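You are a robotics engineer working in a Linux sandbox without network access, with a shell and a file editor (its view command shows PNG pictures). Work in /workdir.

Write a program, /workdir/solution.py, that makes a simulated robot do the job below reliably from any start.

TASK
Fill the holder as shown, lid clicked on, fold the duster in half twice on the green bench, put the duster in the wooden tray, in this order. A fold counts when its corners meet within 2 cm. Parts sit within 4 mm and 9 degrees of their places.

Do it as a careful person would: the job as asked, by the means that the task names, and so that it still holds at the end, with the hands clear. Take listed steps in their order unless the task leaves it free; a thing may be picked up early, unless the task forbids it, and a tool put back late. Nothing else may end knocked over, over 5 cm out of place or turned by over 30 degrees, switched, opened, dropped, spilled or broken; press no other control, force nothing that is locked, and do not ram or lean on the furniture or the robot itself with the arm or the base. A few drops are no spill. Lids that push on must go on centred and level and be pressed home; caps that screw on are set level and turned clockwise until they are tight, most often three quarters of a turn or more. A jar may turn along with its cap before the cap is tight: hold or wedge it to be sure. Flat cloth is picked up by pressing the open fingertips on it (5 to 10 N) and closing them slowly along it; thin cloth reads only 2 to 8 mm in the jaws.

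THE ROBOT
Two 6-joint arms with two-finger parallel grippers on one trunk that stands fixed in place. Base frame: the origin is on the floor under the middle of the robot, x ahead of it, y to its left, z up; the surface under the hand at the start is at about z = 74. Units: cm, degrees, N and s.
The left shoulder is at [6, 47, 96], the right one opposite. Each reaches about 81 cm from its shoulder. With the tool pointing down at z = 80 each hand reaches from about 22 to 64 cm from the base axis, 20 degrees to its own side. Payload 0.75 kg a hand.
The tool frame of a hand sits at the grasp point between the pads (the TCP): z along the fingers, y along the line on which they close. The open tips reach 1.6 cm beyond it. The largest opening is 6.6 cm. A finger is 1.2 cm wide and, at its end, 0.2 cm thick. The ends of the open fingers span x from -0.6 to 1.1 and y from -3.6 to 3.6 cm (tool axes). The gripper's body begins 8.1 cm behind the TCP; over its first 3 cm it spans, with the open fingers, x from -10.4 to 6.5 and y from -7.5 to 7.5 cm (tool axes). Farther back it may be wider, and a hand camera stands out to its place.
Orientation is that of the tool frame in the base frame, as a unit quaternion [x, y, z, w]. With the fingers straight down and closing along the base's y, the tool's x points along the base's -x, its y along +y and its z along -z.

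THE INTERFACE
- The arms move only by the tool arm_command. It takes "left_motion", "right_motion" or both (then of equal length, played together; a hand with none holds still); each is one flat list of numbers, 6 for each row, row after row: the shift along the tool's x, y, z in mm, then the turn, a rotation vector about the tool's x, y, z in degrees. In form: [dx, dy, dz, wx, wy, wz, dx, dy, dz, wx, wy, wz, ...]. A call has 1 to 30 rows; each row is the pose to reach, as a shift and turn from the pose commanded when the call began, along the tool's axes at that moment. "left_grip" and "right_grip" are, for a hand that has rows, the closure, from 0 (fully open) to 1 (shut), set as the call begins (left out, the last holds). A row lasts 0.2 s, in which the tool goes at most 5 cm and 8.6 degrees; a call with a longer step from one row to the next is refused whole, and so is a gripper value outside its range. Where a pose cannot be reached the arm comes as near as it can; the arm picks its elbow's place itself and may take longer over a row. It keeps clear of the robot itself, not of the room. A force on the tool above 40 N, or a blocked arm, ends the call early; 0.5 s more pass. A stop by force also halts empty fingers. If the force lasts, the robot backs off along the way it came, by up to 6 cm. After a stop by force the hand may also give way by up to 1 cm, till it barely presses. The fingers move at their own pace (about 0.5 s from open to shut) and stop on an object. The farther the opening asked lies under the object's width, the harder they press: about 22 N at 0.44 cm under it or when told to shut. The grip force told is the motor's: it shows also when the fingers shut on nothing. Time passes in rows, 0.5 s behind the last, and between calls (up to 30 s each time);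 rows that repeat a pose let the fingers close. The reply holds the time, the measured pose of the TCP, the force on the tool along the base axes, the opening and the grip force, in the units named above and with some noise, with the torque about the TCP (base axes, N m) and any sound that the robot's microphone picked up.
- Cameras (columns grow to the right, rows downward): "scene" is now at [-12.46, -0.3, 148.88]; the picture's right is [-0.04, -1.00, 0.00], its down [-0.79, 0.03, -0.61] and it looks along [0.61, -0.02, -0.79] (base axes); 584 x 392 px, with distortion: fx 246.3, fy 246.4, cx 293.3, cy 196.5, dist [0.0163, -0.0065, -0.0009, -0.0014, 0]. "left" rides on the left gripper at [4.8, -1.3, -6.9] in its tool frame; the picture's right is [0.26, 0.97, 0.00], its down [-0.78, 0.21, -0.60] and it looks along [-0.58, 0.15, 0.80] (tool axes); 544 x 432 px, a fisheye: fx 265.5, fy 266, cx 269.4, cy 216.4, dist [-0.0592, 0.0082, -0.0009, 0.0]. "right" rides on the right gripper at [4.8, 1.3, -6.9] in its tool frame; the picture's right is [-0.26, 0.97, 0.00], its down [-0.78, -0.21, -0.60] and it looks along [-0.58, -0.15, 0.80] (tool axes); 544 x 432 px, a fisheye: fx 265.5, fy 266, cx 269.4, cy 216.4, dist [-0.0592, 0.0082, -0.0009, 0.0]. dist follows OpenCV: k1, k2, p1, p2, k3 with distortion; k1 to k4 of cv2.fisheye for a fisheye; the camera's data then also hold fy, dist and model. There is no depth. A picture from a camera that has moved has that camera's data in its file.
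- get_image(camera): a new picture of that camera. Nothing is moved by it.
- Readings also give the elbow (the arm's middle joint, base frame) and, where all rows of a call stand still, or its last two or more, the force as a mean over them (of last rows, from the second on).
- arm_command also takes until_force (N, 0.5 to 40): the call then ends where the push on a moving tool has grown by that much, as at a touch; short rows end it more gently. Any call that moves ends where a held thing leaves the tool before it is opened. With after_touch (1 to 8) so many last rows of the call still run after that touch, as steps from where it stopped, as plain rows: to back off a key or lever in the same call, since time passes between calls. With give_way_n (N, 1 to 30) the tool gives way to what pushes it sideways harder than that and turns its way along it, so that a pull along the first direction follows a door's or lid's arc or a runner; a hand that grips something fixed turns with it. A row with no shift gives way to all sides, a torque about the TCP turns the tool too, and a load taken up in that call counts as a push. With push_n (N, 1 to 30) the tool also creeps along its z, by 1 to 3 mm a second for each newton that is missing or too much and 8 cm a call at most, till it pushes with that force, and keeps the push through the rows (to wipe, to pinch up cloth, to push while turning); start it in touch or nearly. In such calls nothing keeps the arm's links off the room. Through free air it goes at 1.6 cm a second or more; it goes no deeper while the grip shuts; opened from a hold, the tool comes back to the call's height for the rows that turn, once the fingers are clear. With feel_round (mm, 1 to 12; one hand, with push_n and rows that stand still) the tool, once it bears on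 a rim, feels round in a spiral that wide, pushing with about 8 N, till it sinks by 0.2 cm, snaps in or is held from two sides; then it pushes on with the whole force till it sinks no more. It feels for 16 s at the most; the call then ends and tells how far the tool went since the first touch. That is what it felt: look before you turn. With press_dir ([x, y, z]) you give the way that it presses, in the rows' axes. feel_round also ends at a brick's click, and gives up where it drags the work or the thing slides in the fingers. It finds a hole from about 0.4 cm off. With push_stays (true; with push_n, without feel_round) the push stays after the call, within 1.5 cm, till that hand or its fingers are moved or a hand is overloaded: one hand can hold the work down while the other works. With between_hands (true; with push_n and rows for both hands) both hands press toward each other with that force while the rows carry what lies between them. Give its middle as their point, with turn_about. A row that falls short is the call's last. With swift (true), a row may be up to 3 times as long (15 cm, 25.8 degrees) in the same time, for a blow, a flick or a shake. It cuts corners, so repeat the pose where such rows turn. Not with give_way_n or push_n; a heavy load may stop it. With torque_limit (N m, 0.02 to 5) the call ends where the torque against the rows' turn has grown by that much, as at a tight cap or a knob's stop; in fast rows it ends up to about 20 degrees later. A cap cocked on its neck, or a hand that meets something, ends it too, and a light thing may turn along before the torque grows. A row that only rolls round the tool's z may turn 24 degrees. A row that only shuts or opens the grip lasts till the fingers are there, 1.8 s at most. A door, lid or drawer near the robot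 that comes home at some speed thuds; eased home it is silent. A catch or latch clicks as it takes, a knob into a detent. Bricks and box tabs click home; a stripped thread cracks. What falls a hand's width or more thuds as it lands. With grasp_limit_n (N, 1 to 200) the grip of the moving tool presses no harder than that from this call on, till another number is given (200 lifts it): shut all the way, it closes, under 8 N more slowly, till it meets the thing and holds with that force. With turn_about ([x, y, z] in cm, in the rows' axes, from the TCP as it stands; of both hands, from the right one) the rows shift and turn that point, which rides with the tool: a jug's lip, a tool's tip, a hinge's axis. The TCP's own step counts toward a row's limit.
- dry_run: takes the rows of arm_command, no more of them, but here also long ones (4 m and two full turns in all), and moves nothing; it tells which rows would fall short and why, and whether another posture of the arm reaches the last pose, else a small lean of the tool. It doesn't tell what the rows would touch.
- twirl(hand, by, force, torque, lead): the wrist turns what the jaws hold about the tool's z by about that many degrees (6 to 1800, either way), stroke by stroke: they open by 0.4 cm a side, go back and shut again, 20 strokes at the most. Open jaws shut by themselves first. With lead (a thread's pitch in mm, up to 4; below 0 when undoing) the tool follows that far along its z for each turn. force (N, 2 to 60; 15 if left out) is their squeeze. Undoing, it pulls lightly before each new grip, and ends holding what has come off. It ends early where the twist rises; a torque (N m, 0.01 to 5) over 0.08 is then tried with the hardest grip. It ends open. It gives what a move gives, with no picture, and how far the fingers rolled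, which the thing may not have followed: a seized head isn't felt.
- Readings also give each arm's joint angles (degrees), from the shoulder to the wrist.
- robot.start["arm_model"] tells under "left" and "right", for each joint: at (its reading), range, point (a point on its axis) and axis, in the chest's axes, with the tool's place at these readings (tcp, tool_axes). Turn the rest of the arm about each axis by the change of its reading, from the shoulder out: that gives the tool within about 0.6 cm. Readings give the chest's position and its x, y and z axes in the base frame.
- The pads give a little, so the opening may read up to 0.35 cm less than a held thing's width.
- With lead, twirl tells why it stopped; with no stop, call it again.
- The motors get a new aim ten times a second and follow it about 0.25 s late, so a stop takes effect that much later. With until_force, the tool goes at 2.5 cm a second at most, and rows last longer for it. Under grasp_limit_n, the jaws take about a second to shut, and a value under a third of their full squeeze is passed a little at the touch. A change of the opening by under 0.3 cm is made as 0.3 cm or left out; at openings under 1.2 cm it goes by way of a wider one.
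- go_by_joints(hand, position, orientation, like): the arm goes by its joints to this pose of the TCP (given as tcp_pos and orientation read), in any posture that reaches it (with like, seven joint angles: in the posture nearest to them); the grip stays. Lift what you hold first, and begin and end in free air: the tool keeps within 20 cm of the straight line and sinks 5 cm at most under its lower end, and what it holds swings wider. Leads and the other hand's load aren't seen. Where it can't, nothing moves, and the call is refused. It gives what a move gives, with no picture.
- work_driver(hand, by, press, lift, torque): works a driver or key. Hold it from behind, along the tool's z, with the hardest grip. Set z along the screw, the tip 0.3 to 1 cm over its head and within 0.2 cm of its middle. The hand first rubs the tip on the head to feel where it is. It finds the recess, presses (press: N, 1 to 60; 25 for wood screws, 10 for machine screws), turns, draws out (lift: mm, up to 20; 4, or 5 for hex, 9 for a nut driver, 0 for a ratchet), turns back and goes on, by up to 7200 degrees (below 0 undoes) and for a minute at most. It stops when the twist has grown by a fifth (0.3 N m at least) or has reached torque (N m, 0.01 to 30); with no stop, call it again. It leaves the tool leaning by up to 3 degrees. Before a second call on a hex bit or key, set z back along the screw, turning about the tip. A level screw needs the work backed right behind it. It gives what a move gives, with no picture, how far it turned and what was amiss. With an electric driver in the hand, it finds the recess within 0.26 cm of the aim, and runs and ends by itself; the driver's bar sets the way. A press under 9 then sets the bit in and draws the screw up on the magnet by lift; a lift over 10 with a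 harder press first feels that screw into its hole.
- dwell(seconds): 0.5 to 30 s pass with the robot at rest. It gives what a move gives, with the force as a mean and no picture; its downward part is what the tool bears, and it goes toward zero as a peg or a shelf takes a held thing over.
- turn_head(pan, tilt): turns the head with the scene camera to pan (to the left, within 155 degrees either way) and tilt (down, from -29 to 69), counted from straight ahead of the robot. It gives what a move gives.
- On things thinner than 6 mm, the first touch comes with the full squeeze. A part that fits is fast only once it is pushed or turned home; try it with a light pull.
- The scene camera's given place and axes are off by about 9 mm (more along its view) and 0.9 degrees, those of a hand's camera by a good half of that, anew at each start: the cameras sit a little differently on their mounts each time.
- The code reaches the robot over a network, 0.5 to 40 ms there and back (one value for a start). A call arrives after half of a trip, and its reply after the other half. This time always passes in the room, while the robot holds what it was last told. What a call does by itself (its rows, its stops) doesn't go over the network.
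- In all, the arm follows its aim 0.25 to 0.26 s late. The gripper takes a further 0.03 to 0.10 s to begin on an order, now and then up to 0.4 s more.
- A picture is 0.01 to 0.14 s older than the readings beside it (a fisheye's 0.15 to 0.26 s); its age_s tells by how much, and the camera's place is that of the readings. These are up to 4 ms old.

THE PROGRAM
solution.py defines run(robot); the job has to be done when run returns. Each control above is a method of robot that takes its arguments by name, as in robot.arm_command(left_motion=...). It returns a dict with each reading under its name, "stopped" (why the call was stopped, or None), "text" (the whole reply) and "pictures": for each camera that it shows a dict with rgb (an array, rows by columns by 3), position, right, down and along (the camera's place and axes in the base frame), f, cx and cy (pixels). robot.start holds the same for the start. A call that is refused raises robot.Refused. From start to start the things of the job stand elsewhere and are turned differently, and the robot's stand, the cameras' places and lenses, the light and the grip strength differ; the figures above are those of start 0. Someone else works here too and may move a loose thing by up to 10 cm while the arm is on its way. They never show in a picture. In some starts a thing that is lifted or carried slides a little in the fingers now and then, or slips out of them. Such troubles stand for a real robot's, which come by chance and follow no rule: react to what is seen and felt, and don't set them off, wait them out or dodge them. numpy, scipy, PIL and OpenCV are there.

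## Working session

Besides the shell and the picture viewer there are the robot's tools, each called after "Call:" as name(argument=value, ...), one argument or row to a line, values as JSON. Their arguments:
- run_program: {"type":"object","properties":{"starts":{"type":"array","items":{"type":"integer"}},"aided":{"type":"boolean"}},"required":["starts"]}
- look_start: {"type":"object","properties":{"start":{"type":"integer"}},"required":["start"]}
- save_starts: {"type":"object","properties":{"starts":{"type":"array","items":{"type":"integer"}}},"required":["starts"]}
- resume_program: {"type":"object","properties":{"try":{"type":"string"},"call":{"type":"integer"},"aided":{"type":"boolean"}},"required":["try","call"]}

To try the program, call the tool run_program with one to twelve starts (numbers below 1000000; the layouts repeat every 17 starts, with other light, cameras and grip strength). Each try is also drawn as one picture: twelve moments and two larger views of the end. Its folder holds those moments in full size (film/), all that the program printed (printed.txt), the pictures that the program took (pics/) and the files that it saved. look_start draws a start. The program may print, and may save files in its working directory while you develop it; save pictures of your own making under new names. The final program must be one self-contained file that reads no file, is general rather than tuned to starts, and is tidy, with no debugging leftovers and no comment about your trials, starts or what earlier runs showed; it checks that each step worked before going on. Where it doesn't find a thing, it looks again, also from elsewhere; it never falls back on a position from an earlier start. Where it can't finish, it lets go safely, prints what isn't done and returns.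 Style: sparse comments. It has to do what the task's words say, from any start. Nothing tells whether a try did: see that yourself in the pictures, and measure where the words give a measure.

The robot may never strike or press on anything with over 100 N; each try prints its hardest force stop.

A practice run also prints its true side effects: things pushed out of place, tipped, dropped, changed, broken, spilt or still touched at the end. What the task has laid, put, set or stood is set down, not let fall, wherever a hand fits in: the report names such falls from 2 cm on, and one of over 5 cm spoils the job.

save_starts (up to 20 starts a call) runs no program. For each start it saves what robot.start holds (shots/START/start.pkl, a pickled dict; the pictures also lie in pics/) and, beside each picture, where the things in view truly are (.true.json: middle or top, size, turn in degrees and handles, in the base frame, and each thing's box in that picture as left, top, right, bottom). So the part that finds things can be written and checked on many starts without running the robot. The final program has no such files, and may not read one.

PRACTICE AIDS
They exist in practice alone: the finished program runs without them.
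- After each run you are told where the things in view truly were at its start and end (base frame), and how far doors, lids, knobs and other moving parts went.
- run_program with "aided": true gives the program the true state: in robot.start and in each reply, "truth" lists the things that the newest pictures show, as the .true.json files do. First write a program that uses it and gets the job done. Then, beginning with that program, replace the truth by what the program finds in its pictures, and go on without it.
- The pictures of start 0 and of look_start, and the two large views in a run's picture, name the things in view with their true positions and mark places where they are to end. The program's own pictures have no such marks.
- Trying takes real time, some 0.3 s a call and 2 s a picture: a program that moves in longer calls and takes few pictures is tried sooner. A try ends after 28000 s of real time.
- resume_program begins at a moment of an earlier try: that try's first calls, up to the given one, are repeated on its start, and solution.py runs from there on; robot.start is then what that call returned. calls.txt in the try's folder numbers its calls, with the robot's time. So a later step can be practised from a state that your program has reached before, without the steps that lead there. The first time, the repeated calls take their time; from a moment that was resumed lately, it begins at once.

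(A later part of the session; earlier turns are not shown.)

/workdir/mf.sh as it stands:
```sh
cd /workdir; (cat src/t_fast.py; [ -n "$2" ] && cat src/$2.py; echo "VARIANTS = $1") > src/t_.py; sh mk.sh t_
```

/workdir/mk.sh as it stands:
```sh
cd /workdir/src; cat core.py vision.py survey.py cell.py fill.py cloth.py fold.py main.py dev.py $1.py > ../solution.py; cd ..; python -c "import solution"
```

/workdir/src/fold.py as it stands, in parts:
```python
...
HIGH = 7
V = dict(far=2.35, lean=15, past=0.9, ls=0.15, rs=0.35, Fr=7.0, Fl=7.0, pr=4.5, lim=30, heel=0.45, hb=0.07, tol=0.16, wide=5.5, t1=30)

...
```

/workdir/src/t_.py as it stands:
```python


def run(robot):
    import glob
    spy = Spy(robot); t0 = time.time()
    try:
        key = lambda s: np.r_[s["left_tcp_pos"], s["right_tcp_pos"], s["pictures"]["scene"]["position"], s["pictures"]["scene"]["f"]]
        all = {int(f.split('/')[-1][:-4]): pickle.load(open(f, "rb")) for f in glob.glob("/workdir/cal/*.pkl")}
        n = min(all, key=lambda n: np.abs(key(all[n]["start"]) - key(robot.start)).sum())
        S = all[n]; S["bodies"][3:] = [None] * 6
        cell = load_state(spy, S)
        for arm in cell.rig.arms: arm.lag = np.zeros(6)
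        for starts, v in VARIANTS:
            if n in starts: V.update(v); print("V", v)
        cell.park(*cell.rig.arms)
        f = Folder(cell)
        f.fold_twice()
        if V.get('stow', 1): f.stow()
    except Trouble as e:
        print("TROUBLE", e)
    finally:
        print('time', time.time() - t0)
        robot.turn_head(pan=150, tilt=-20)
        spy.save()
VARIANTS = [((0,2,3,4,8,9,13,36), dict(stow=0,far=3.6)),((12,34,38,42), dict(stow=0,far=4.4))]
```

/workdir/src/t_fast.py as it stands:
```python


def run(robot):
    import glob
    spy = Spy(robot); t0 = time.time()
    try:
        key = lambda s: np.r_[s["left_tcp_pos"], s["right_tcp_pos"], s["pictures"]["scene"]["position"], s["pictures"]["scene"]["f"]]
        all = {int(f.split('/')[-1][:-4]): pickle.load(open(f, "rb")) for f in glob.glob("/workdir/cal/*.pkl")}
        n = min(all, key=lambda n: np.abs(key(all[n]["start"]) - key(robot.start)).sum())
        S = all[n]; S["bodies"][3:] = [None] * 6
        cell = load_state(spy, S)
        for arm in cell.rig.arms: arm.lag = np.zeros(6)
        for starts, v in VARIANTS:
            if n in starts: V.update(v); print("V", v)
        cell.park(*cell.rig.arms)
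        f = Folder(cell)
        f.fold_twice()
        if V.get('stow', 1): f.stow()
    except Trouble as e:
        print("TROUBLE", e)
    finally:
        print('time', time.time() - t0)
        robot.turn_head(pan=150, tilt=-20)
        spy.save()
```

Call:
run_program(
  starts=[0,2,3,4,8,9,12,13,34,36,38,42],
  aided=true,
)

```text
start 0: the program ran to its end; ended at 159 s after 79 calls; force stops 0; side effects: none; picture: runs/150_start0/film.png
truly, at the start (base frame, cm): polish tin middle [42.6, 28.0, 76.1], turned -127.0 degrees; lemon oil bottle middle [49.0, 45.1, 78.7], turned 162.0 degrees; round wax brush middle [49.6, 22.2, 79.6], turned -173.0 degrees; pale filler stick middle [43.6, 42.2, 77.1], turned 76.0 degrees; dark filler stick middle [29.1, 27.3, 77.1], turned -91.0 degrees; red lid middle [39.0, 18.1, 74.6], turned 103.0 degrees; duster middle [49.1, -3.8, 74.0], its own corners [[31.6, 14.1, 74.1], [31.5, -20.2, 74.1], [65.7, -21.0, 74.1], [65.8, 13.4, 74.1]], 100% lying open; green bench top [65.0, -3.0, 74.0], turned -90.0 degrees; wooden tray top [45.5, -36.4, 74.5], turned -105.0 degrees; wooden tray middle [45.5, -36.4, 75.5], turned -105.0 degrees; leaflet middle [80.7, 25.6, 87.3], turned -107.0 degrees
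truly, at the end (base frame, cm): polish tin middle [42.6, 28.0, 76.1], turned -127.0 degrees; lemon oil bottle middle [49.0, 45.1, 78.7], turned 162.0 degrees; round wax brush middle [49.6, 22.2, 79.6], turned -173.0 degrees; pale filler stick middle [43.6, 42.2, 77.1], turned 76.0 degrees; dark filler stick middle [29.1, 27.3, 77.1], turned -91.0 degrees; red lid middle [39.0, 18.1, 74.6], turned 103.0 degrees; duster middle [37.7, -8.8, 74.7], its own corners [[30.4, -0.2, 74.1], [30.1, -0.4, 74.4], [29.9, -0.2, 74.2], [30.0, -0.9, 74.1]], 27% lying open; wooden tray top [45.5, -36.4, 74.5], turned -105.0 degrees; wooden tray middle [45.5, -36.4, 75.5], turned -105.0 degrees

start 2: the program ran to its end; ended at 240 s after 119 calls; force stops 0; side effects: none; picture: runs/150_start2/film.png
truly, at the start (base frame, cm): polish tin middle [53.2, 21.0, 76.1], turned 99.0 degrees; lemon oil bottle middle [38.3, 22.6, 78.7], turned 89.0 degrees; round wax brush middle [40.6, 45.1, 79.6], turned -74.0 degrees; pale filler stick middle [47.9, 21.5, 77.1], turned 169.0 degrees; dark filler stick middle [48.9, 38.5, 77.1], turned 12.0 degrees; red lid middle [37.9, 31.0, 74.6], turned 60.0 degrees; duster middle [56.7, -9.5, 74.0], its own corners [[38.9, 8.1, 74.1], [39.5, -26.3, 74.1], [73.6, -26.3, 74.1], [73.1, 8.0, 74.1]], 100% lying open; green bench top [70.0, -8.0, 74.0], turned -90.0 degrees; wooden tray top [47.2, -46.2, 74.5], turned -80.0 degrees
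truly, at the end (base frame, cm): polish tin middle [53.2, 21.0, 76.1], turned 99.0 degrees; lemon oil bottle middle [38.3, 22.6, 78.7], turned 89.0 degrees; round wax brush middle [40.6, 45.1, 79.6], turned -74.0 degrees; pale filler stick middle [47.9, 21.5, 77.1], turned 169.0 degrees; dark filler stick middle [48.9, 38.5, 77.1], turned 12.0 degrees; red lid middle [37.9, 31.0, 74.6], turned 60.0 degrees; duster middle [38.0, -8.7, 74.7], its own corners [[29.9, -1.0, 74.1], [30.1, -0.8, 74.4], [29.6, -0.5, 74.2], [29.7, -1.3, 74.1]], 26% lying open; wooden tray middle [47.2, -46.2, 75.5], turned -80.0 degrees

start 3: the program ran to its end; ended at 171 s after 92 calls; force stops 0; side effects: none; picture: runs/150_start3/film.png
truly, at the start (base frame, cm): polish tin middle [36.4, 29.0, 76.1], turned -5.0 degrees; lemon oil bottle middle [26.7, 48.6, 78.7], turned 24.0 degrees; round wax brush middle [24.7, 40.5, 79.6], turned -137.0 degrees; pale filler stick middle [30.2, 33.5, 77.1], turned -83.0 degrees; dark filler stick middle [39.6, 57.8, 77.1], turned -53.0 degrees; red lid middle [27.3, 26.4, 74.6], turned 106.0 degrees; duster middle [39.9, 1.3, 74.0], its own corners [[20.8, 17.4, 74.1], [24.1, -16.8, 74.1], [58.1, -14.1, 74.1], [54.8, 20.0, 74.1]], 100% lying open; green bench top [60.0, 2.0, 74.0], turned -90.0 degrees; wooden tray middle [47.4, -35.8, 75.5], turned -75.0 degrees
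truly, at the end (base frame, cm): polish tin middle [36.4, 29.0, 76.1], turned -5.0 degrees; pale filler stick middle [30.2, 33.5, 77.1], turned -83.0 degrees; dark filler stick middle [39.6, 57.8, 77.1], turned -53.0 degrees; red lid middle [27.3, 26.4, 74.6], turned 106.0 degrees; duster middle [37.0, -8.8, 74.6], its own corners [[30.3, -0.1, 74.1], [29.3, -0.4, 74.3], [28.8, 0.1, 74.2], [29.6, -0.8, 74.1]], 28% lying open; green bench top [60.0, 2.0, 74.0], turned -90.0 degrees; wooden tray top [47.4, -35.8, 74.5], turned -75.0 degrees; wooden tray middle [47.4, -35.8, 75.5], turned -75.0 degrees

start 4: the program ran to its end; ended at 160 s after 81 calls; force stops 0; side effects: none; picture: runs/150_start4/film.png
truly, at the start (base frame, cm): polish tin middle [45.1, 20.2, 76.1], turned 174.0 degrees; lemon oil bottle middle [28.2, 36.7, 78.7], turned 114.0 degrees; round wax brush middle [55.0, 48.4, 79.6], turned 48.0 degrees; pale filler stick middle [42.3, 38.7, 77.1], turned -110.0 degrees; dark filler stick middle [47.3, 27.7, 77.1], turned 65.0 degrees; red lid middle [36.2, 23.6, 74.6], turned 104.0 degrees; duster middle [43.7, -6.0, 74.0], its own corners [[26.7, 12.4, 74.1], [25.7, -22.0, 74.1], [59.9, -23.5, 74.1], [60.7, 10.7, 74.1]], 100% lying open; green bench top [65.0, -3.0, 74.0], turned -90.0 degrees; wooden tray top [55.1, -39.1, 74.5], turned -94.0 degrees
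truly, at the end (base frame, cm): polish tin middle [45.1, 20.2, 76.1], turned 174.0 degrees; round wax brush middle [55.0, 48.4, 79.6], turned 48.0 degrees; pale filler stick middle [42.3, 38.7, 77.1], turned -110.0 degrees; dark filler stick middle [47.3, 27.7, 77.1], turned 65.0 degrees; red lid middle [36.2, 23.6, 74.6], turned 104.0 degrees; duster middle [37.1, -8.7, 74.6], its own corners [[29.7, -0.3, 74.1], [29.5, -0.5, 74.3], [29.2, 0.0, 74.2], [29.3, -0.7, 74.1]], 27% lying open; green bench top [65.0, -3.0, 74.0], turned -90.0 degrees; wooden tray top [55.1, -39.1, 74.5], turned -94.0 degrees; wooden tray middle [55.1, -39.1, 75.5], turned -94.0 degrees

start 8: the program ran to its end; ended at 153 s after 76 calls; force stops 0; side effects: none; picture: runs/150_start8/film.png
truly, at the start (base frame, cm): polish tin middle [40.7, 20.7, 76.1], turned -104.0 degrees; lemon oil bottle middle [41.3, 39.5, 78.7], turned -97.0 degrees; round wax brush middle [49.6, 29.5, 79.6], turned 103.0 degrees; pale filler stick middle [37.8, 32.3, 77.1], turned 117.0 degrees; dark filler stick middle [56.9, 46.0, 77.1], turned -82.0 degrees; red lid middle [29.5, 40.2, 74.6], turned 76.0 degrees; duster middle [47.6, -4.9, 74.0], its own corners [[30.5, 13.4, 74.1], [29.7, -20.9, 74.1], [63.8, -22.4, 74.1], [64.6, 11.8, 74.1]], 100% lying open; green bench top [65.0, -3.0, 74.0], turned -90.0 degrees; wooden tray top [55.9, -43.3, 74.5], turned -63.0 degrees
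truly, at the end (base frame, cm): polish tin middle [40.7, 20.7, 76.1], turned -104.0 degrees; lemon oil bottle middle [41.3, 39.5, 78.7], turned -97.0 degrees; round wax brush middle [49.6, 29.5, 79.6], turned 103.0 degrees; pale filler stick middle [37.8, 32.3, 77.1], turned 117.0 degrees; dark filler stick middle [56.9, 46.0, 77.1], turned -82.0 degrees; duster middle [36.3, -9.1, 74.6], its own corners [[28.9, -0.8, 74.1], [29.0, -0.7, 74.4], [28.3, -0.3, 74.2], [28.5, -1.2, 74.1]], 27% lying open; wooden tray middle [55.9, -43.3, 75.5], turned -63.0 degrees

start 9: the program ran to its end; ended at 152 s after 76 calls; force stops 0; side effects: none; picture: runs/150_start9/film.png
truly, at the start (base frame, cm): polish tin middle [40.1, 29.4, 76.1], turned 36.0 degrees; lemon oil bottle middle [41.5, 17.8, 78.7], turned 180.0 degrees; round wax brush middle [41.0, 39.8, 79.6], turned -85.0 degrees; pale filler stick middle [32.5, 30.5, 77.1], turned -55.0 degrees; dark filler stick middle [47.7, 43.1, 77.1], turned 42.0 degrees; red lid middle [41.7, 47.8, 74.6], turned 80.0 degrees; duster middle [44.3, -3.4, 74.0], its own corners [[25.5, 13.2, 74.1], [28.0, -21.1, 74.1], [62.2, -19.3, 74.1], [59.7, 15.0, 74.1]], 100% lying open; green bench top [65.0, -3.0, 74.0], turned -90.0 degrees; wooden tray top [55.9, -44.2, 74.5], turned -75.0 degrees
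truly, at the end (base frame, cm): polish tin middle [40.1, 29.4, 76.1], turned 36.0 degrees; lemon oil bottle middle [41.5, 17.8, 78.7], turned 180.0 degrees; round wax brush middle [41.0, 39.8, 79.6], turned -85.0 degrees; pale filler stick middle [32.5, 30.5, 77.1], turned -55.0 degrees; dark filler stick middle [47.7, 43.1, 77.1], turned 42.0 degrees; red lid middle [41.7, 47.8, 74.6], turned 80.0 degrees; duster middle [36.8, -9.1, 74.6], its own corners [[29.0, -1.1, 74.1], [29.0, -0.8, 74.3], [28.5, -0.6, 74.2], [28.6, -1.8, 74.1]], 27% lying open; wooden tray middle [55.9, -44.2, 75.5], turned -75.0 degrees

start 12: the program ran to its end; ended at 151 s after 78 calls; force stops 0; side effects: none; picture: runs/150_start12/film.png
truly, at the start (base frame, cm): polish tin middle [27.4, 36.7, 76.1], turned -134.0 degrees; lemon oil bottle middle [26.7, 26.8, 78.7], turned 75.0 degrees; round wax brush middle [38.6, 44.1, 79.6], turned 120.0 degrees; pale filler stick middle [32.4, 51.0, 77.1], turned -79.0 degrees; dark filler stick middle [37.2, 35.7, 77.1], turned 15.0 degrees; red lid middle [31.7, 19.6, 74.6], turned 16.0 degrees; duster middle [40.2, -0.9, 74.0], its own corners [[23.2, 17.5, 74.1], [22.2, -16.9, 74.1], [56.4, -18.5, 74.1], [57.2, 15.8, 74.1]], 100% lying open; green bench top [60.0, -3.0, 74.0], turned -90.0 degrees; wooden tray top [51.3, -44.4, 74.5], turned -96.0 degrees
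truly, at the end (base frame, cm): round wax brush middle [38.6, 44.1, 79.6], turned 120.0 degrees; dark filler stick middle [37.2, 35.7, 77.1], turned 15.0 degrees; red lid middle [31.7, 19.6, 74.6], turned 16.0 degrees; duster middle [36.6, -8.9, 74.5], its own corners [[29.7, -0.3, 74.1], [28.9, -0.6, 74.3], [28.0, -0.4, 74.1], [28.4, -1.6, 74.1]], 28% lying open; wooden tray top [51.3, -44.4, 74.5], turned -96.0 degrees; wooden tray middle [51.3, -44.4, 75.5], turned -96.0 degrees

start 13: the program ran to its end; ended at 151 s after 75 calls; force stops 0; side effects: none; picture: runs/150_start13/film.png
truly, at the start (base frame, cm): polish tin middle [45.0, 33.1, 76.1], turned -153.0 degrees; lemon oil bottle middle [44.9, 61.3, 78.7], turned 135.0 degrees; round wax brush middle [48.6, 40.9, 79.6], turned -35.0 degrees; pale filler stick middle [49.1, 54.9, 77.1], turned -142.0 degrees; dark filler stick middle [36.3, 27.8, 77.1], turned -67.0 degrees; red lid middle [33.7, 49.2, 74.6], turned 39.0 degrees; duster middle [43.5, 4.9, 74.0], its own corners [[26.9, 23.7, 74.1], [25.1, -10.6, 74.1], [59.2, -13.1, 74.1], [61.0, 21.2, 74.1]], 100% lying open; green bench top [65.0, 7.0, 74.0], turned -90.0 degrees; wooden tray top [48.6, -33.5, 74.5], turned -78.0 degrees; wooden tray middle [48.6, -33.5, 75.5], turned -78.0 degrees
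truly, at the end (base frame, cm): polish tin middle [45.0, 33.1, 76.1], turned -153.0 degrees; lemon oil bottle middle [44.9, 61.3, 78.7], turned 135.0 degrees; round wax brush middle [48.6, 40.9, 79.6], turned -35.0 degrees; pale filler stick middle [49.1, 54.9, 77.1], turned -142.0 degrees; dark filler stick middle [36.3, 27.8, 77.1], turned -67.0 degrees; red lid middle [33.7, 49.2, 74.6], turned 39.0 degrees; duster middle [36.9, -8.2, 74.6], its own corners [[29.3, 0.5, 74.1], [29.3, -0.2, 74.4], [28.8, 0.5, 74.3], [29.1, -0.2, 74.2]], 27% lying open; green bench top [65.0, 7.0, 74.0], turned -90.0 degrees; wooden tray top [48.6, -33.5, 74.5], turned -78.0 degrees; wooden tray middle [48.6, -33.5, 75.5], turned -78.0 degrees

start 34: the program ran to its end; ended at 164 s after 79 calls; force stops 0; side effects: none; picture: runs/150_start34/film.png
truly, at the start (base frame, cm): polish tin middle [42.6, 28.0, 76.1], turned -127.0 degrees; lemon oil bottle middle [49.0, 45.1, 78.7], turned 162.0 degrees; round wax brush middle [49.6, 22.2, 79.6], turned -173.0 degrees; pale filler stick middle [43.6, 42.2, 77.1], turned 76.0 degrees; dark filler stick middle [29.1, 27.3, 77.1], turned -91.0 degrees; red lid middle [39.0, 18.1, 74.6], turned 103.0 degrees; duster middle [49.1, -3.8, 74.0], its own corners [[31.6, 14.1, 74.1], [31.5, -20.2, 74.1], [65.7, -21.0, 74.1], [65.8, 13.4, 74.1]], 100% lying open; green bench top [65.0, -3.0, 74.0], turned -90.0 degrees; wooden tray top [45.5, -36.4, 74.5], turned -105.0 degrees; leaflet middle [80.7, 25.6, 87.3], turned -107.0 degrees
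truly, at the end (base frame, cm): polish tin middle [42.6, 28.0, 76.1], turned -127.0 degrees; lemon oil bottle middle [49.0, 45.1, 78.7], turned 162.0 degrees; pale filler stick middle [43.6, 42.2, 77.1], turned 76.0 degrees; dark filler stick middle [29.1, 27.3, 77.1], turned -91.0 degrees; red lid middle [39.0, 18.1, 74.6], turned 103.0 degrees; duster middle [39.1, -9.1, 74.6], its own corners [[32.0, 0.0, 74.1], [31.7, -0.7, 74.4], [31.4, -0.3, 74.3], [31.6, -1.1, 74.2]], 27% lying open; wooden tray top [45.5, -36.4, 74.5], turned -105.0 degrees; wooden tray middle [45.5, -36.4, 75.5], turned -105.0 degrees

start 36: the program ran to its end; ended at 200 s after 96 calls; force stops 0; side effects: none; picture: runs/150_start36/film.png
truly, at the start (base frame, cm): polish tin middle [53.2, 21.0, 76.1], turned 99.0 degrees; lemon oil bottle middle [38.3, 22.6, 78.7], turned 89.0 degrees; round wax brush middle [40.6, 45.1, 79.6], turned -74.0 degrees; pale filler stick middle [47.9, 21.5, 77.1], turned 169.0 degrees; dark filler stick middle [48.9, 38.5, 77.1], turned 12.0 degrees; red lid middle [37.9, 31.0, 74.6], turned 60.0 degrees; duster middle [56.7, -9.5, 74.0], its own corners [[38.9, 8.1, 74.1], [39.5, -26.3, 74.1], [73.6, -26.3, 74.1], [73.1, 8.0, 74.1]], 100% lying open; green bench top [70.0, -8.0, 74.0], turned -90.0 degrees; wooden tray top [47.2, -46.2, 74.5], turned -80.0 degrees; wooden tray middle [47.2, -46.2, 75.5], turned -80.0 degrees
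truly, at the end (base frame, cm): lemon oil bottle middle [38.3, 22.6, 78.7], turned 89.0 degrees; round wax brush middle [40.6, 45.1, 79.6], turned -74.0 degrees; dark filler stick middle [48.9, 38.5, 77.1], turned 12.0 degrees; red lid middle [37.9, 31.0, 74.6], turned 60.0 degrees; duster middle [38.3, -8.6, 74.8], its own corners [[30.6, -0.6, 74.1], [30.5, -0.6, 74.3], [30.5, 0.1, 74.2], [30.4, -0.7, 74.1]], 27% lying open; wooden tray middle [47.2, -46.2, 75.5], turned -80.0 degrees

start 38: the program ran to its end; ended at 152 s after 80 calls; force stops 0; side effects: none; picture: runs/150_start38/film.png
truly, at the start (base frame, cm): polish tin middle [45.1, 20.2, 76.1], turned 174.0 degrees; lemon oil bottle middle [28.3, 36.7, 78.7], turned 114.0 degrees; round wax brush middle [55.0, 48.4, 79.6], turned 48.0 degrees; pale filler stick middle [42.3, 38.7, 77.1], turned -110.0 degrees; dark filler stick middle [47.3, 27.7, 77.1], turned 65.0 degrees; red lid middle [36.2, 23.6, 74.6], turned 104.0 degrees; duster middle [43.7, -6.0, 74.0], its own corners [[26.7, 12.4, 74.1], [25.7, -22.0, 74.1], [59.9, -23.6, 74.1], [60.7, 10.7, 74.1]], 100% lying open; green bench top [65.0, -3.0, 74.0], turned -90.0 degrees; wooden tray top [55.1, -39.1, 74.5], turned -94.0 degrees
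truly, at the end (base frame, cm): pale filler stick middle [42.3, 38.7, 77.1], turned -110.0 degrees; red lid middle [36.2, 23.6, 74.6], turned 104.0 degrees; duster middle [37.2, -9.0, 74.7], its own corners [[29.8, -1.0, 74.1], [29.5, -1.1, 74.3], [29.3, -0.2, 74.2], [29.4, -1.2, 74.1]], 27% lying open; wooden tray middle [55.1, -39.1, 75.5], turned -94.0 degrees

start 42: the program ran to its end; ended at 169 s after 86 calls; force stops 0; side effects: none; picture: runs/150_start42/film.png
truly, at the start (base frame, cm): polish tin middle [40.7, 20.7, 76.1], turned -104.0 degrees; lemon oil bottle middle [41.3, 39.5, 78.7], turned -97.0 degrees; round wax brush middle [49.6, 29.5, 79.6], turned 103.0 degrees; pale filler stick middle [37.8, 32.3, 77.1], turned 117.0 degrees; dark filler stick middle [56.9, 46.0, 77.1], turned -82.0 degrees; red lid middle [29.5, 40.2, 74.6], turned 76.0 degrees; duster middle [47.6, -4.9, 74.0], its own corners [[30.5, 13.4, 74.1], [29.7, -20.9, 74.1], [63.8, -22.4, 74.1], [64.6, 11.9, 74.1]], 100% lying open; green bench top [65.0, -3.0, 74.0], turned -90.0 degrees; wooden tray top [55.9, -43.3, 74.5], turned -63.0 degrees
truly, at the end (base frame, cm): pale filler stick middle [37.8, 32.3, 77.1], turned 117.0 degrees; duster middle [36.5, -9.5, 74.5], its own corners [[29.6, -0.2, 74.1], [29.3, -1.3, 74.4], [26.6, -2.0, 74.1], [30.6, -0.3, 74.2]], 29% lying open; wooden tray middle [55.9, -43.3, 75.5], turned -63.0 degrees
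```

```bash
cd /workdir && python t96.py 150; grep -h "plan \[0\|#" runs/150_*/debug.txt | cut -c1-150 | head -60
```

```text
far:3.6
0   F  7.6  7.7 h 0.50 near L 4.1 U 4.2 far L 3.4 U 3.8 | rot L  0.4 U  0.1 sh  0.7  0.2 w 0.31 0.60 | t  0.2 u  0.2 = 0.8  
2   F  7.6  8.3 h 0.35 near L 3.8 U 3.9 far L 3.1 U 3.6 | rot L  0.0 U  0.2 sh  0.4  0.3 w 0.36 0.17 | t  0.5 u  0.0 = 0.8  SETBACK the left hand can't reach [56.5  5.7 75.8]
3   F  5.7  8.7 h 0.65 near L 4.1 U 4.2 far L 2.9 U 3.5 | rot L  0.8 U  0.6 sh  0.9  0.6 w 0.22 0.18 | t  0.3 u  0.1 = 1.5  
4   F  7.1  6.0 h 0.40 near L 4.4 U 4.1 far L 3.6 U 3.9 | rot L -0.2 U -0.1 sh  0.2  0.3 w 0.30 0.22 | t  0.2 u -0.0 = 0.7  
8   F 10.0  6.5 h 0.50 near L 4.3 U 4.0 far L 3.6 U 3.7 | rot L -0.3 U -0.2 sh  0.3 -0.0 w 0.33 0.17 | t  0.5 u  0.0 = 0.9  
9   F  7.0  7.6 h 0.50 near L 4.1 U 4.2 far L 3.3 U 3.6 | rot L  0.0 U -0.3 sh  0.5 -0.0 w 0.33 0.35 | t  0.8 u  0.2 = 1.2  
13  F  8.5  9.5 h 0.45 near L 4.4 U 4.0 far L 3.7 U 3.8 | rot L  0.1 U  0.3 sh  0.2  0.4 w 0.23 0.59 | t  0.0 u  0.0 = 0.9  
36  F  8.7  7.2 h 0.60 near L 4.1 U 3.6 far L 3.4 U 3.5 | rot L -0.2 U -0.1 sh  0.5  0.2 w 0.34 0.18 | t  0.4 u -0.3 = 0.8  
far:4.4
12  F  7.7  4.9 h 0.50 near L 4.1 U 3.8 far L 3.2 U 3.4 | rot L  0.3 U  0.3 sh  0.1  0.2 w 0.81 0.27 | t  0.5 u  0.5 = 1.8  
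34  F  5.6  9.0 h 0.35 near L 4.1 U 4.4 far L 3.3 U 3.9 | rot L  0.4 U  0.6 sh  1.1  0.8 w 0.23 0.19 | t  0.1 u  0.3 = 1.2  
38  F  8.3  6.5 h 0.45 near L 4.1 U 4.3 far L 3.1 U 3.7 | rot L -0.4 U -0.5 sh  0.3  0.5 w 0.26 0.16 | t  0.5 u -0.3 = 1.0  
42  F  5.8  6.7 h 0.60 near L 4.0 U 4.0 far L 2.9 U 3.5 | rot L -0.3 U  0.2 sh -0.4 -0.2 w 0.71 0.76 | t -1.4 u  0.4 = 4.3  
plan [0. 0. 0.] [29.35 -2.5  74.  ] [(-91, 0), (89, 0)]
plan [0. 0. 0.] [29.8 -8.  74. ] [(0, 25), (0, 0)]
plan [0. 0. 0.] [30.85 -5.5  74.  ] [(-93, 0), (87, 0)]
plan [0. 0. 0.] [29.8 -8.  74. ] [(1, 20), (1, -6)]
plan [0. 0. 0.] [30.85 -2.5  74.  ] [(-93, 0), (87, 0)]
plan [0. 0. 0.] [29.8 -8.  74. ] [(1, 20), (1, 0)]
plan [0. 0. 0.] [32.35 -5.5  74.  ] [(-88, 32), (92, 0)]
plan [0. 0. 0.] [32.35 -5.5  74.  ] [(-89, 18), (91, 0)]
plan [0. 0. 0.] [30.9 -8.  74. ] [(2, 25), (2, 0)]
plan [0. 0. 0.] [30.1 -4.  74. ] [(-85, 0), (95, 0)]
plan [0. 0. 0.] [29.8 -8.  74. ] [(2, 20), (2, 0)]
plan [0. 0. 0.] [30.1 -2.5 74. ] [(-91, 0), (89, 0)]
plan [0. 0. 0.] [31.3 -8.  74. ] [(0, 25), (0, 0)]
plan [0. 0. 0.] [32.35 -5.5  74.  ] [(-89, 18), (91, 0)]
plan [0. 0. 0.] [31.15 -8.   74.  ] [(1, 20), (1, 0)]
plan [0. 0. 0.] [30.85 -5.5  74.  ] [(-92, 0), (88, 0)]
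plan [0. 0. 0.] [29.8 -8.  74. ] [(0, 20), (0, -6)]
plan [0. 0. 0.] [30.85 -5.5  74.  ] [(-92, 0), (88, 0)]
plan [0. 0. 0.] [29.8 -8.  74. ] [(1, 20), (1, -6)]
plan [0. 0. 0.] [30.85 -5.5  74.  ] [(-91, 0), (89, 0)]
plan [0. 0. 0.] [29.8 -8.  74. ] [(1, 20), (1, -6)]
plan [0. 0. 0.] [30.85 -5.5  74.  ] [(-91, 0), (89, 0)]
plan [0. 0. 0.] [29.8 -8.  74. ] [(1, 15), (1, -6)]
plan [0. 0. 0.] [30.85 -5.5  74.  ] [(-85, 0), (95, 0)]
plan [0. 0. 0.] [29.8 -8.  74. ] [(1, 25), (1, 0)]
```

```bash
cd /workdir && sed -i "s/^V = dict(far=2.35,/V = dict(far=3.6,/" src/fold.py && cp src/fold.py src/fold_150.py && sh mf.sh "[(tuple(range(100)), dict(stow=1))]" && ls cal
```

```text
0.pkl
12.pkl
13.pkl
14.pkl
2.pkl
3.pkl
34.pkl
35.pkl
36.pkl
37.pkl
38.pkl
4.pkl
41.pkl
42.pkl
44.pkl
47.pkl
7.pkl
8.pkl
9.pkl
```

Call:
run_program(
  starts=[0,2,3,4,8,9,12,13,34,36,38,42],
  aided=true,
)

```text
start 0: the program ran to its end; ended at 222 s after 118 calls; force stops 0; side effects: none; picture: runs/151_start0/film.png
truly, at the start (base frame, cm): polish tin middle [42.6, 28.0, 76.1], turned -127.0 degrees; lemon oil bottle middle [49.0, 45.1, 78.7], turned 162.0 degrees; round wax brush middle [49.6, 22.2, 79.6], turned -173.0 degrees; pale filler stick middle [43.6, 42.2, 77.1], turned 76.0 degrees; dark filler stick middle [29.1, 27.3, 77.1], turned -91.0 degrees; red lid middle [39.0, 18.1, 74.6], turned 103.0 degrees; duster middle [49.1, -3.8, 74.0], its own corners [[31.6, 14.1, 74.1], [31.5, -20.2, 74.1], [65.7, -21.0, 74.1], [65.8, 13.4, 74.1]], 100% lying open; green bench top [65.0, -3.0, 74.0], turned -90.0 degrees; wooden tray top [45.5, -36.4, 74.5], turned -105.0 degrees; wooden tray middle [45.5, -36.4, 75.5], turned -105.0 degrees; leaflet middle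 [80.7, 25.6, 87.3], turned -107.0 degrees
truly, at the end (base frame, cm): polish tin middle [42.6, 28.0, 76.1], turned -127.0 degrees; lemon oil bottle middle [49.0, 45.1, 78.7], turned 162.0 degrees; pale filler stick middle [43.6, 42.2, 77.1], turned 76.0 degrees; dark filler stick middle [29.1, 27.3, 77.1], turned -91.0 degrees; red lid middle [39.0, 18.1, 74.6], turned 103.0 degrees; duster middle [44.3, -37.4, 75.0], its own corners [[52.7, -30.4, 74.6], [55.7, -33.5, 74.6], [54.5, -30.8, 74.6], [51.7, -30.8, 74.7]], 28% lying open; wooden tray top [45.5, -36.4, 74.5], turned -105.0 degrees; wooden tray middle [45.5, -36.4, 75.5], turned -105.0 degrees

start 2: the program ran to its end; ended at 256 s after 131 calls; force stops 0; side effects: none; picture: runs/151_start2/film.png
truly, at the start (base frame, cm): polish tin middle [53.2, 21.0, 76.1], turned 99.0 degrees; lemon oil bottle middle [38.3, 22.6, 78.7], turned 89.0 degrees; round wax brush middle [40.6, 45.1, 79.6], turned -74.0 degrees; pale filler stick middle [47.9, 21.5, 77.1], turned 169.0 degrees; dark filler stick middle [48.9, 38.5, 77.1], turned 12.0 degrees; red lid middle [37.9, 31.0, 74.6], turned 60.0 degrees; duster middle [56.7, -9.5, 74.0], its own corners [[38.9, 8.1, 74.1], [39.5, -26.3, 74.1], [73.6, -26.3, 74.1], [73.1, 8.0, 74.1]], 100% lying open; green bench top [70.0, -8.0, 74.0], turned -90.0 degrees; wooden tray top [47.2, -46.2, 74.5], turned -80.0 degrees
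truly, at the end (base frame, cm): polish tin middle [53.2, 21.0, 76.1], turned 99.0 degrees; lemon oil bottle middle [38.3, 22.6, 78.7], turned 89.0 degrees; round wax brush middle [40.6, 45.1, 79.6], turned -74.0 degrees; pale filler stick middle [47.9, 21.5, 77.1], turned 169.0 degrees; dark filler stick middle [48.9, 38.5, 77.1], turned 12.0 degrees; red lid middle [37.9, 31.0, 74.6], turned 60.0 degrees; duster middle [46.9, -45.6, 74.9], its own corners [[54.1, -36.3, 74.6], [53.3, -37.1, 74.9], [54.0, -36.2, 74.8], [53.4, -36.4, 74.7]], 27% lying open; wooden tray middle [47.2, -46.2, 75.5], turned -80.0 degrees

start 3: the program ran to its end; ended at 198 s after 105 calls; force stops 0; side effects: none; picture: runs/151_start3/film.png
truly, at the start (base frame, cm): polish tin middle [36.4, 29.0, 76.1], turned -5.0 degrees; lemon oil bottle middle [26.7, 48.6, 78.7], turned 24.0 degrees; round wax brush middle [24.7, 40.5, 79.6], turned -137.0 degrees; pale filler stick middle [30.2, 33.5, 77.1], turned -83.0 degrees; dark filler stick middle [39.6, 57.8, 77.1], turned -53.0 degrees; red lid middle [27.3, 26.4, 74.6], turned 106.0 degrees; duster middle [39.9, 1.3, 74.0], its own corners [[20.8, 17.4, 74.1], [24.1, -16.8, 74.1], [58.1, -14.1, 74.1], [54.8, 20.0, 74.1]], 100% lying open; green bench top [60.0, 2.0, 74.0], turned -90.0 degrees; wooden tray middle [47.4, -35.8, 75.5], turned -75.0 degrees
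truly, at the end (base frame, cm): polish tin middle [36.4, 29.0, 76.1], turned -5.0 degrees; duster middle [45.7, -36.7, 75.0], its own corners [[51.0, -26.7, 74.6], [50.9, -27.2, 74.9], [50.0, -26.0, 74.7], [49.9, -26.0, 74.6]], 26% lying open; green bench top [60.0, 2.0, 74.0], turned -90.0 degrees; wooden tray top [47.4, -35.8, 74.5], turned -75.0 degrees; wooden tray middle [47.4, -35.8, 75.5], turned -75.0 degrees

start 4: the program ran to its end; ended at 204 s after 106 calls; force stops 0; side effects: none; picture: runs/151_start4/film.png
truly, at the start (base frame, cm): polish tin middle [45.1, 20.2, 76.1], turned 174.0 degrees; lemon oil bottle middle [28.2, 36.7, 78.7], turned 114.0 degrees; round wax brush middle [55.0, 48.4, 79.6], turned 48.0 degrees; pale filler stick middle [42.3, 38.7, 77.1], turned -110.0 degrees; dark filler stick middle [47.3, 27.7, 77.1], turned 65.0 degrees; red lid middle [36.2, 23.6, 74.6], turned 104.0 degrees; duster middle [43.7, -6.0, 74.0], its own corners [[26.7, 12.4, 74.1], [25.7, -22.0, 74.1], [59.9, -23.5, 74.1], [60.7, 10.7, 74.1]], 100% lying open; green bench top [65.0, -3.0, 74.0], turned -90.0 degrees; wooden tray top [55.1, -39.1, 74.5], turned -94.0 degrees
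truly, at the end (base frame, cm): polish tin middle [45.1, 20.2, 76.1], turned 174.0 degrees; round wax brush middle [55.0, 48.4, 79.6], turned 48.0 degrees; pale filler stick middle [42.3, 38.7, 77.1], turned -110.0 degrees; dark filler stick middle [47.3, 27.7, 77.1], turned 65.0 degrees; red lid middle [36.2, 23.6, 74.6], turned 104.0 degrees; duster middle [54.6, -39.1, 74.9], its own corners [[63.5, -31.2, 74.6], [62.4, -31.0, 74.9], [62.5, -31.0, 74.7], [62.2, -30.8, 74.7]], 27% lying open; green bench top [65.0, -3.0, 74.0], turned -90.0 degrees; wooden tray top [55.1, -39.1, 74.5], turned -94.0 degrees; wooden tray middle [55.1, -39.1, 75.5], turned -94.0 degrees

start 8: the program ran to its end; ended at 203 s after 103 calls; force stops 0; side effects: none; picture: runs/151_start8/film.png
truly, at the start (base frame, cm): polish tin middle [40.7, 20.7, 76.1], turned -104.0 degrees; lemon oil bottle middle [41.3, 39.5, 78.7], turned -97.0 degrees; round wax brush middle [49.6, 29.5, 79.6], turned 103.0 degrees; pale filler stick middle [37.8, 32.3, 77.1], turned 117.0 degrees; dark filler stick middle [56.9, 46.0, 77.1], turned -82.0 degrees; red lid middle [29.5, 40.2, 74.6], turned 76.0 degrees; duster middle [47.6, -4.9, 74.0], its own corners [[30.5, 13.4, 74.1], [29.7, -20.9, 74.1], [63.8, -22.4, 74.1], [64.6, 11.8, 74.1]], 100% lying open; green bench top [65.0, -3.0, 74.0], turned -90.0 degrees; wooden tray top [55.9, -43.3, 74.5], turned -63.0 degrees
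truly, at the end (base frame, cm): polish tin middle [40.7, 20.7, 76.1], turned -104.0 degrees; lemon oil bottle middle [41.3, 39.5, 78.7], turned -97.0 degrees; round wax brush middle [49.6, 29.5, 79.6], turned 103.0 degrees; pale filler stick middle [37.8, 32.3, 77.1], turned 117.0 degrees; dark filler stick middle [56.9, 46.0, 77.1], turned -82.0 degrees; duster middle [55.8, -44.1, 74.8], its own corners [[58.1, -32.6, 74.6], [58.2, -33.6, 74.9], [57.8, -32.5, 74.8], [57.5, -32.8, 74.7]], 27% lying open; green bench top [65.0, -3.0, 74.0], turned -90.0 degrees; wooden tray middle [55.9, -43.3, 75.5], turned -63.0 degrees

start 9: the program ran to its end; ended at 194 s after 102 calls; force stops 0; side effects: none; picture: runs/151_start9/film.png
truly, at the start (base frame, cm): polish tin middle [40.1, 29.4, 76.1], turned 36.0 degrees; lemon oil bottle middle [41.5, 17.8, 78.7], turned 180.0 degrees; round wax brush middle [41.0, 39.8, 79.6], turned -85.0 degrees; pale filler stick middle [32.5, 30.5, 77.1], turned -55.0 degrees; dark filler stick middle [47.7, 43.1, 77.1], turned 42.0 degrees; red lid middle [41.7, 47.8, 74.6], turned 80.0 degrees; duster middle [44.3, -3.4, 74.0], its own corners [[25.5, 13.2, 74.1], [28.0, -21.1, 74.1], [62.2, -19.3, 74.1], [59.7, 15.0, 74.1]], 100% lying open; green bench top [65.0, -3.0, 74.0], turned -90.0 degrees; wooden tray top [55.9, -44.2, 74.5], turned -75.0 degrees
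truly, at the end (base frame, cm): polish tin middle [40.1, 29.4, 76.1], turned 36.0 degrees; lemon oil bottle middle [41.5, 17.8, 78.7], turned 180.0 degrees; round wax brush middle [41.0, 39.8, 79.6], turned -85.0 degrees; pale filler stick middle [32.5, 30.5, 77.1], turned -55.0 degrees; dark filler stick middle [47.7, 43.1, 77.1], turned 42.0 degrees; red lid middle [41.7, 47.8, 74.6], turned 80.0 degrees; duster middle [55.2, -43.2, 75.1], its own corners [[61.6, -33.6, 74.6], [61.5, -34.5, 74.9], [61.9, -33.8, 74.7], [61.2, -33.8, 74.7]], 26% lying open; wooden tray middle [55.9, -44.2, 75.5], turned -75.0 degrees

start 12: the program ran to its end; ended at 201 s after 103 calls; force stops 0; side effects: none; picture: runs/151_start12/film.png
truly, at the start (base frame, cm): polish tin middle [27.4, 36.7, 76.1], turned -134.0 degrees; lemon oil bottle middle [26.7, 26.8, 78.7], turned 75.0 degrees; round wax brush middle [38.6, 44.1, 79.6], turned 120.0 degrees; pale filler stick middle [32.4, 51.0, 77.1], turned -79.0 degrees; dark filler stick middle [37.2, 35.7, 77.1], turned 15.0 degrees; red lid middle [31.7, 19.6, 74.6], turned 16.0 degrees; duster middle [40.2, -0.9, 74.0], its own corners [[23.2, 17.5, 74.1], [22.2, -16.9, 74.1], [56.4, -18.5, 74.1], [57.2, 15.8, 74.1]], 100% lying open; green bench top [60.0, -3.0, 74.0], turned -90.0 degrees; wooden tray top [51.3, -44.4, 74.5], turned -96.0 degrees
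truly, at the end (base frame, cm): lemon oil bottle middle [26.7, 26.8, 78.7], turned 75.0 degrees; round wax brush middle [38.6, 44.1, 79.6], turned 120.0 degrees; dark filler stick middle [37.2, 35.7, 77.1], turned 15.0 degrees; red lid middle [31.7, 19.6, 74.6], turned 16.0 degrees; duster middle [50.3, -44.6, 74.9], its own corners [[59.8, -37.1, 74.6], [58.6, -38.0, 74.9], [58.3, -36.5, 74.8], [58.5, -36.5, 74.7]], 27% lying open; green bench top [60.0, -3.0, 74.0], turned -90.0 degrees; wooden tray top [51.3, -44.4, 74.5], turned -96.0 degrees; wooden tray middle [51.3, -44.4, 75.5], turned -96.0 degrees

start 13: the program ran to its end; ended at 204 s after 106 calls; force stops 0; side effects: none; picture: runs/151_start13/film.png
truly, at the start (base frame, cm): polish tin middle [45.0, 33.1, 76.1], turned -153.0 degrees; lemon oil bottle middle [44.9, 61.3, 78.7], turned 135.0 degrees; round wax brush middle [48.6, 40.9, 79.6], turned -35.0 degrees; pale filler stick middle [49.1, 54.9, 77.1], turned -142.0 degrees; dark filler stick middle [36.3, 27.8, 77.1], turned -67.0 degrees; red lid middle [33.7, 49.2, 74.6], turned 39.0 degrees; duster middle [43.5, 4.9, 74.0], its own corners [[26.9, 23.7, 74.1], [25.1, -10.6, 74.1], [59.2, -13.1, 74.1], [61.0, 21.2, 74.1]], 100% lying open; green bench top [65.0, 7.0, 74.0], turned -90.0 degrees; wooden tray top [48.6, -33.5, 74.5], turned -78.0 degrees; wooden tray middle [48.6, -33.5, 75.5], turned -78.0 degrees
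truly, at the end (base frame, cm): polish tin middle [45.0, 33.1, 76.1], turned -153.0 degrees; lemon oil bottle middle [44.9, 61.3, 78.7], turned 135.0 degrees; round wax brush middle [48.6, 40.9, 79.6], turned -35.0 degrees; pale filler stick middle [49.1, 54.9, 77.1], turned -142.0 degrees; dark filler stick middle [36.3, 27.8, 77.1], turned -67.0 degrees; duster middle [46.6, -33.4, 75.4], its own corners [[51.3, -22.7, 74.6], [50.9, -24.3, 74.9], [50.8, -22.9, 74.8], [50.5, -23.0, 74.7]], 25% lying open; green bench top [65.0, 7.0, 74.0], turned -90.0 degrees; wooden tray top [48.6, -33.5, 74.5], turned -78.0 degrees; wooden tray middle [48.6, -33.5, 75.5], turned -78.0 degrees

start 34: the program ran to its end; ended at 198 s after 105 calls; force stops 0; side effects: none; picture: runs/151_start34/film.png
truly, at the start (base frame, cm): polish tin middle [42.6, 28.0, 76.1], turned -127.0 degrees; lemon oil bottle middle [49.0, 45.1, 78.7], turned 162.0 degrees; round wax brush middle [49.6, 22.2, 79.6], turned -173.0 degrees; pale filler stick middle [43.6, 42.2, 77.1], turned 76.0 degrees; dark filler stick middle [29.1, 27.3, 77.1], turned -91.0 degrees; red lid middle [39.0, 18.1, 74.6], turned 103.0 degrees; duster middle [49.1, -3.8, 74.0], its own corners [[31.6, 14.1, 74.1], [31.5, -20.2, 74.1], [65.7, -21.0, 74.1], [65.8, 13.4, 74.1]], 100% lying open; green bench top [65.0, -3.0, 74.0], turned -90.0 degrees; wooden tray top [45.5, -36.4, 74.5], turned -105.0 degrees; leaflet middle [80.7, 25.6, 87.3], turned -107.0 degrees
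truly, at the end (base frame, cm): polish tin middle [42.6, 28.0, 76.1], turned -127.0 degrees; lemon oil bottle middle [49.0, 45.1, 78.7], turned 162.0 degrees; pale filler stick middle [43.6, 42.2, 77.1], turned 76.0 degrees; dark filler stick middle [29.1, 27.3, 77.1], turned -91.0 degrees; red lid middle [39.0, 18.1, 74.6], turned 103.0 degrees; duster middle [45.4, -35.4, 74.9], its own corners [[56.0, -30.9, 74.6], [55.5, -31.8, 74.9], [56.1, -30.2, 74.8], [55.1, -30.2, 74.7]], 27% lying open; green bench top [65.0, -3.0, 74.0], turned -90.0 degrees; wooden tray top [45.5, -36.4, 74.5], turned -105.0 degrees; wooden tray middle [45.5, -36.4, 75.5], turned -105.0 degrees

start 36: the program ran to its end; ended at 295 s after 147 calls; force stops 0; side effects: none; picture: runs/151_start36/film.png
truly, at the start (base frame, cm): polish tin middle [53.2, 21.0, 76.1], turned 99.0 degrees; lemon oil bottle middle [38.3, 22.6, 78.7], turned 89.0 degrees; round wax brush middle [40.6, 45.1, 79.6], turned -74.0 degrees; pale filler stick middle [47.9, 21.5, 77.1], turned 169.0 degrees; dark filler stick middle [48.9, 38.5, 77.1], turned 12.0 degrees; red lid middle [37.9, 31.0, 74.6], turned 60.0 degrees; duster middle [56.7, -9.5, 74.0], its own corners [[38.9, 8.1, 74.1], [39.5, -26.3, 74.1], [73.6, -26.3, 74.1], [73.1, 8.0, 74.1]], 100% lying open; green bench top [70.0, -8.0, 74.0], turned -90.0 degrees; wooden tray top [47.2, -46.2, 74.5], turned -80.0 degrees; wooden tray middle [47.2, -46.2, 75.5], turned -80.0 degrees
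truly, at the end (base frame, cm): lemon oil bottle middle [38.3, 22.6, 78.7], turned 89.0 degrees; round wax brush middle [40.6, 45.1, 79.6], turned -74.0 degrees; dark filler stick middle [48.9, 38.5, 77.1], turned 12.0 degrees; red lid middle [37.9, 31.0, 74.6], turned 60.0 degrees; duster middle [45.9, -46.6, 74.8], its own corners [[51.9, -36.9, 74.6], [50.9, -36.5, 74.9], [50.8, -36.3, 74.8], [50.8, -36.3, 74.6]], 27% lying open; wooden tray middle [47.2, -46.2, 75.5], turned -80.0 degrees

start 38: the program ran to its end; ended at 205 s after 103 calls; force stops 0; side effects: none; picture: runs/151_start38/film.png
truly, at the start (base frame, cm): polish tin middle [45.1, 20.2, 76.1], turned 174.0 degrees; lemon oil bottle middle [28.3, 36.7, 78.7], turned 114.0 degrees; round wax brush middle [55.0, 48.4, 79.6], turned 48.0 degrees; pale filler stick middle [42.3, 38.7, 77.1], turned -110.0 degrees; dark filler stick middle [47.3, 27.7, 77.1], turned 65.0 degrees; red lid middle [36.2, 23.6, 74.6], turned 104.0 degrees; duster middle [43.7, -6.0, 74.0], its own corners [[26.7, 12.4, 74.1], [25.7, -22.0, 74.1], [59.9, -23.6, 74.1], [60.7, 10.7, 74.1]], 100% lying open; green bench top [65.0, -3.0, 74.0], turned -90.0 degrees; wooden tray top [55.1, -39.1, 74.5], turned -94.0 degrees
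truly, at the end (base frame, cm): pale filler stick middle [42.3, 38.7, 77.1], turned -110.0 degrees; red lid middle [36.2, 23.6, 74.6], turned 104.0 degrees; duster middle [55.6, -38.6, 74.9], its own corners [[65.8, -33.2, 74.6], [65.0, -33.5, 74.9], [65.8, -33.3, 74.7], [65.4, -33.1, 74.7]], 26% lying open; green bench top [65.0, -3.0, 74.0], turned -90.0 degrees; wooden tray middle [55.1, -39.1, 75.5], turned -94.0 degrees

start 42: the program ran to its end; ended at 208 s after 106 calls; force stops 0; side effects: none; picture: runs/151_start42/film.png
truly, at the start (base frame, cm): polish tin middle [40.7, 20.7, 76.1], turned -104.0 degrees; lemon oil bottle middle [41.3, 39.5, 78.7], turned -97.0 degrees; round wax brush middle [49.6, 29.5, 79.6], turned 103.0 degrees; pale filler stick middle [37.8, 32.3, 77.1], turned 117.0 degrees; dark filler stick middle [56.9, 46.0, 77.1], turned -82.0 degrees; red lid middle [29.5, 40.2, 74.6], turned 76.0 degrees; duster middle [47.6, -4.9, 74.0], its own corners [[30.5, 13.4, 74.1], [29.7, -20.9, 74.1], [63.8, -22.4, 74.1], [64.6, 11.9, 74.1]], 100% lying open; green bench top [65.0, -3.0, 74.0], turned -90.0 degrees; wooden tray top [55.9, -43.3, 74.5], turned -63.0 degrees
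truly, at the end (base frame, cm): duster middle [53.4, -42.7, 75.0], its own corners [[55.4, -31.6, 74.6], [56.2, -32.1, 74.9], [55.0, -30.9, 74.7], [54.2, -31.7, 74.6]], 27% lying open; wooden tray middle [55.9, -43.3, 75.5], turned -63.0 degrees
```

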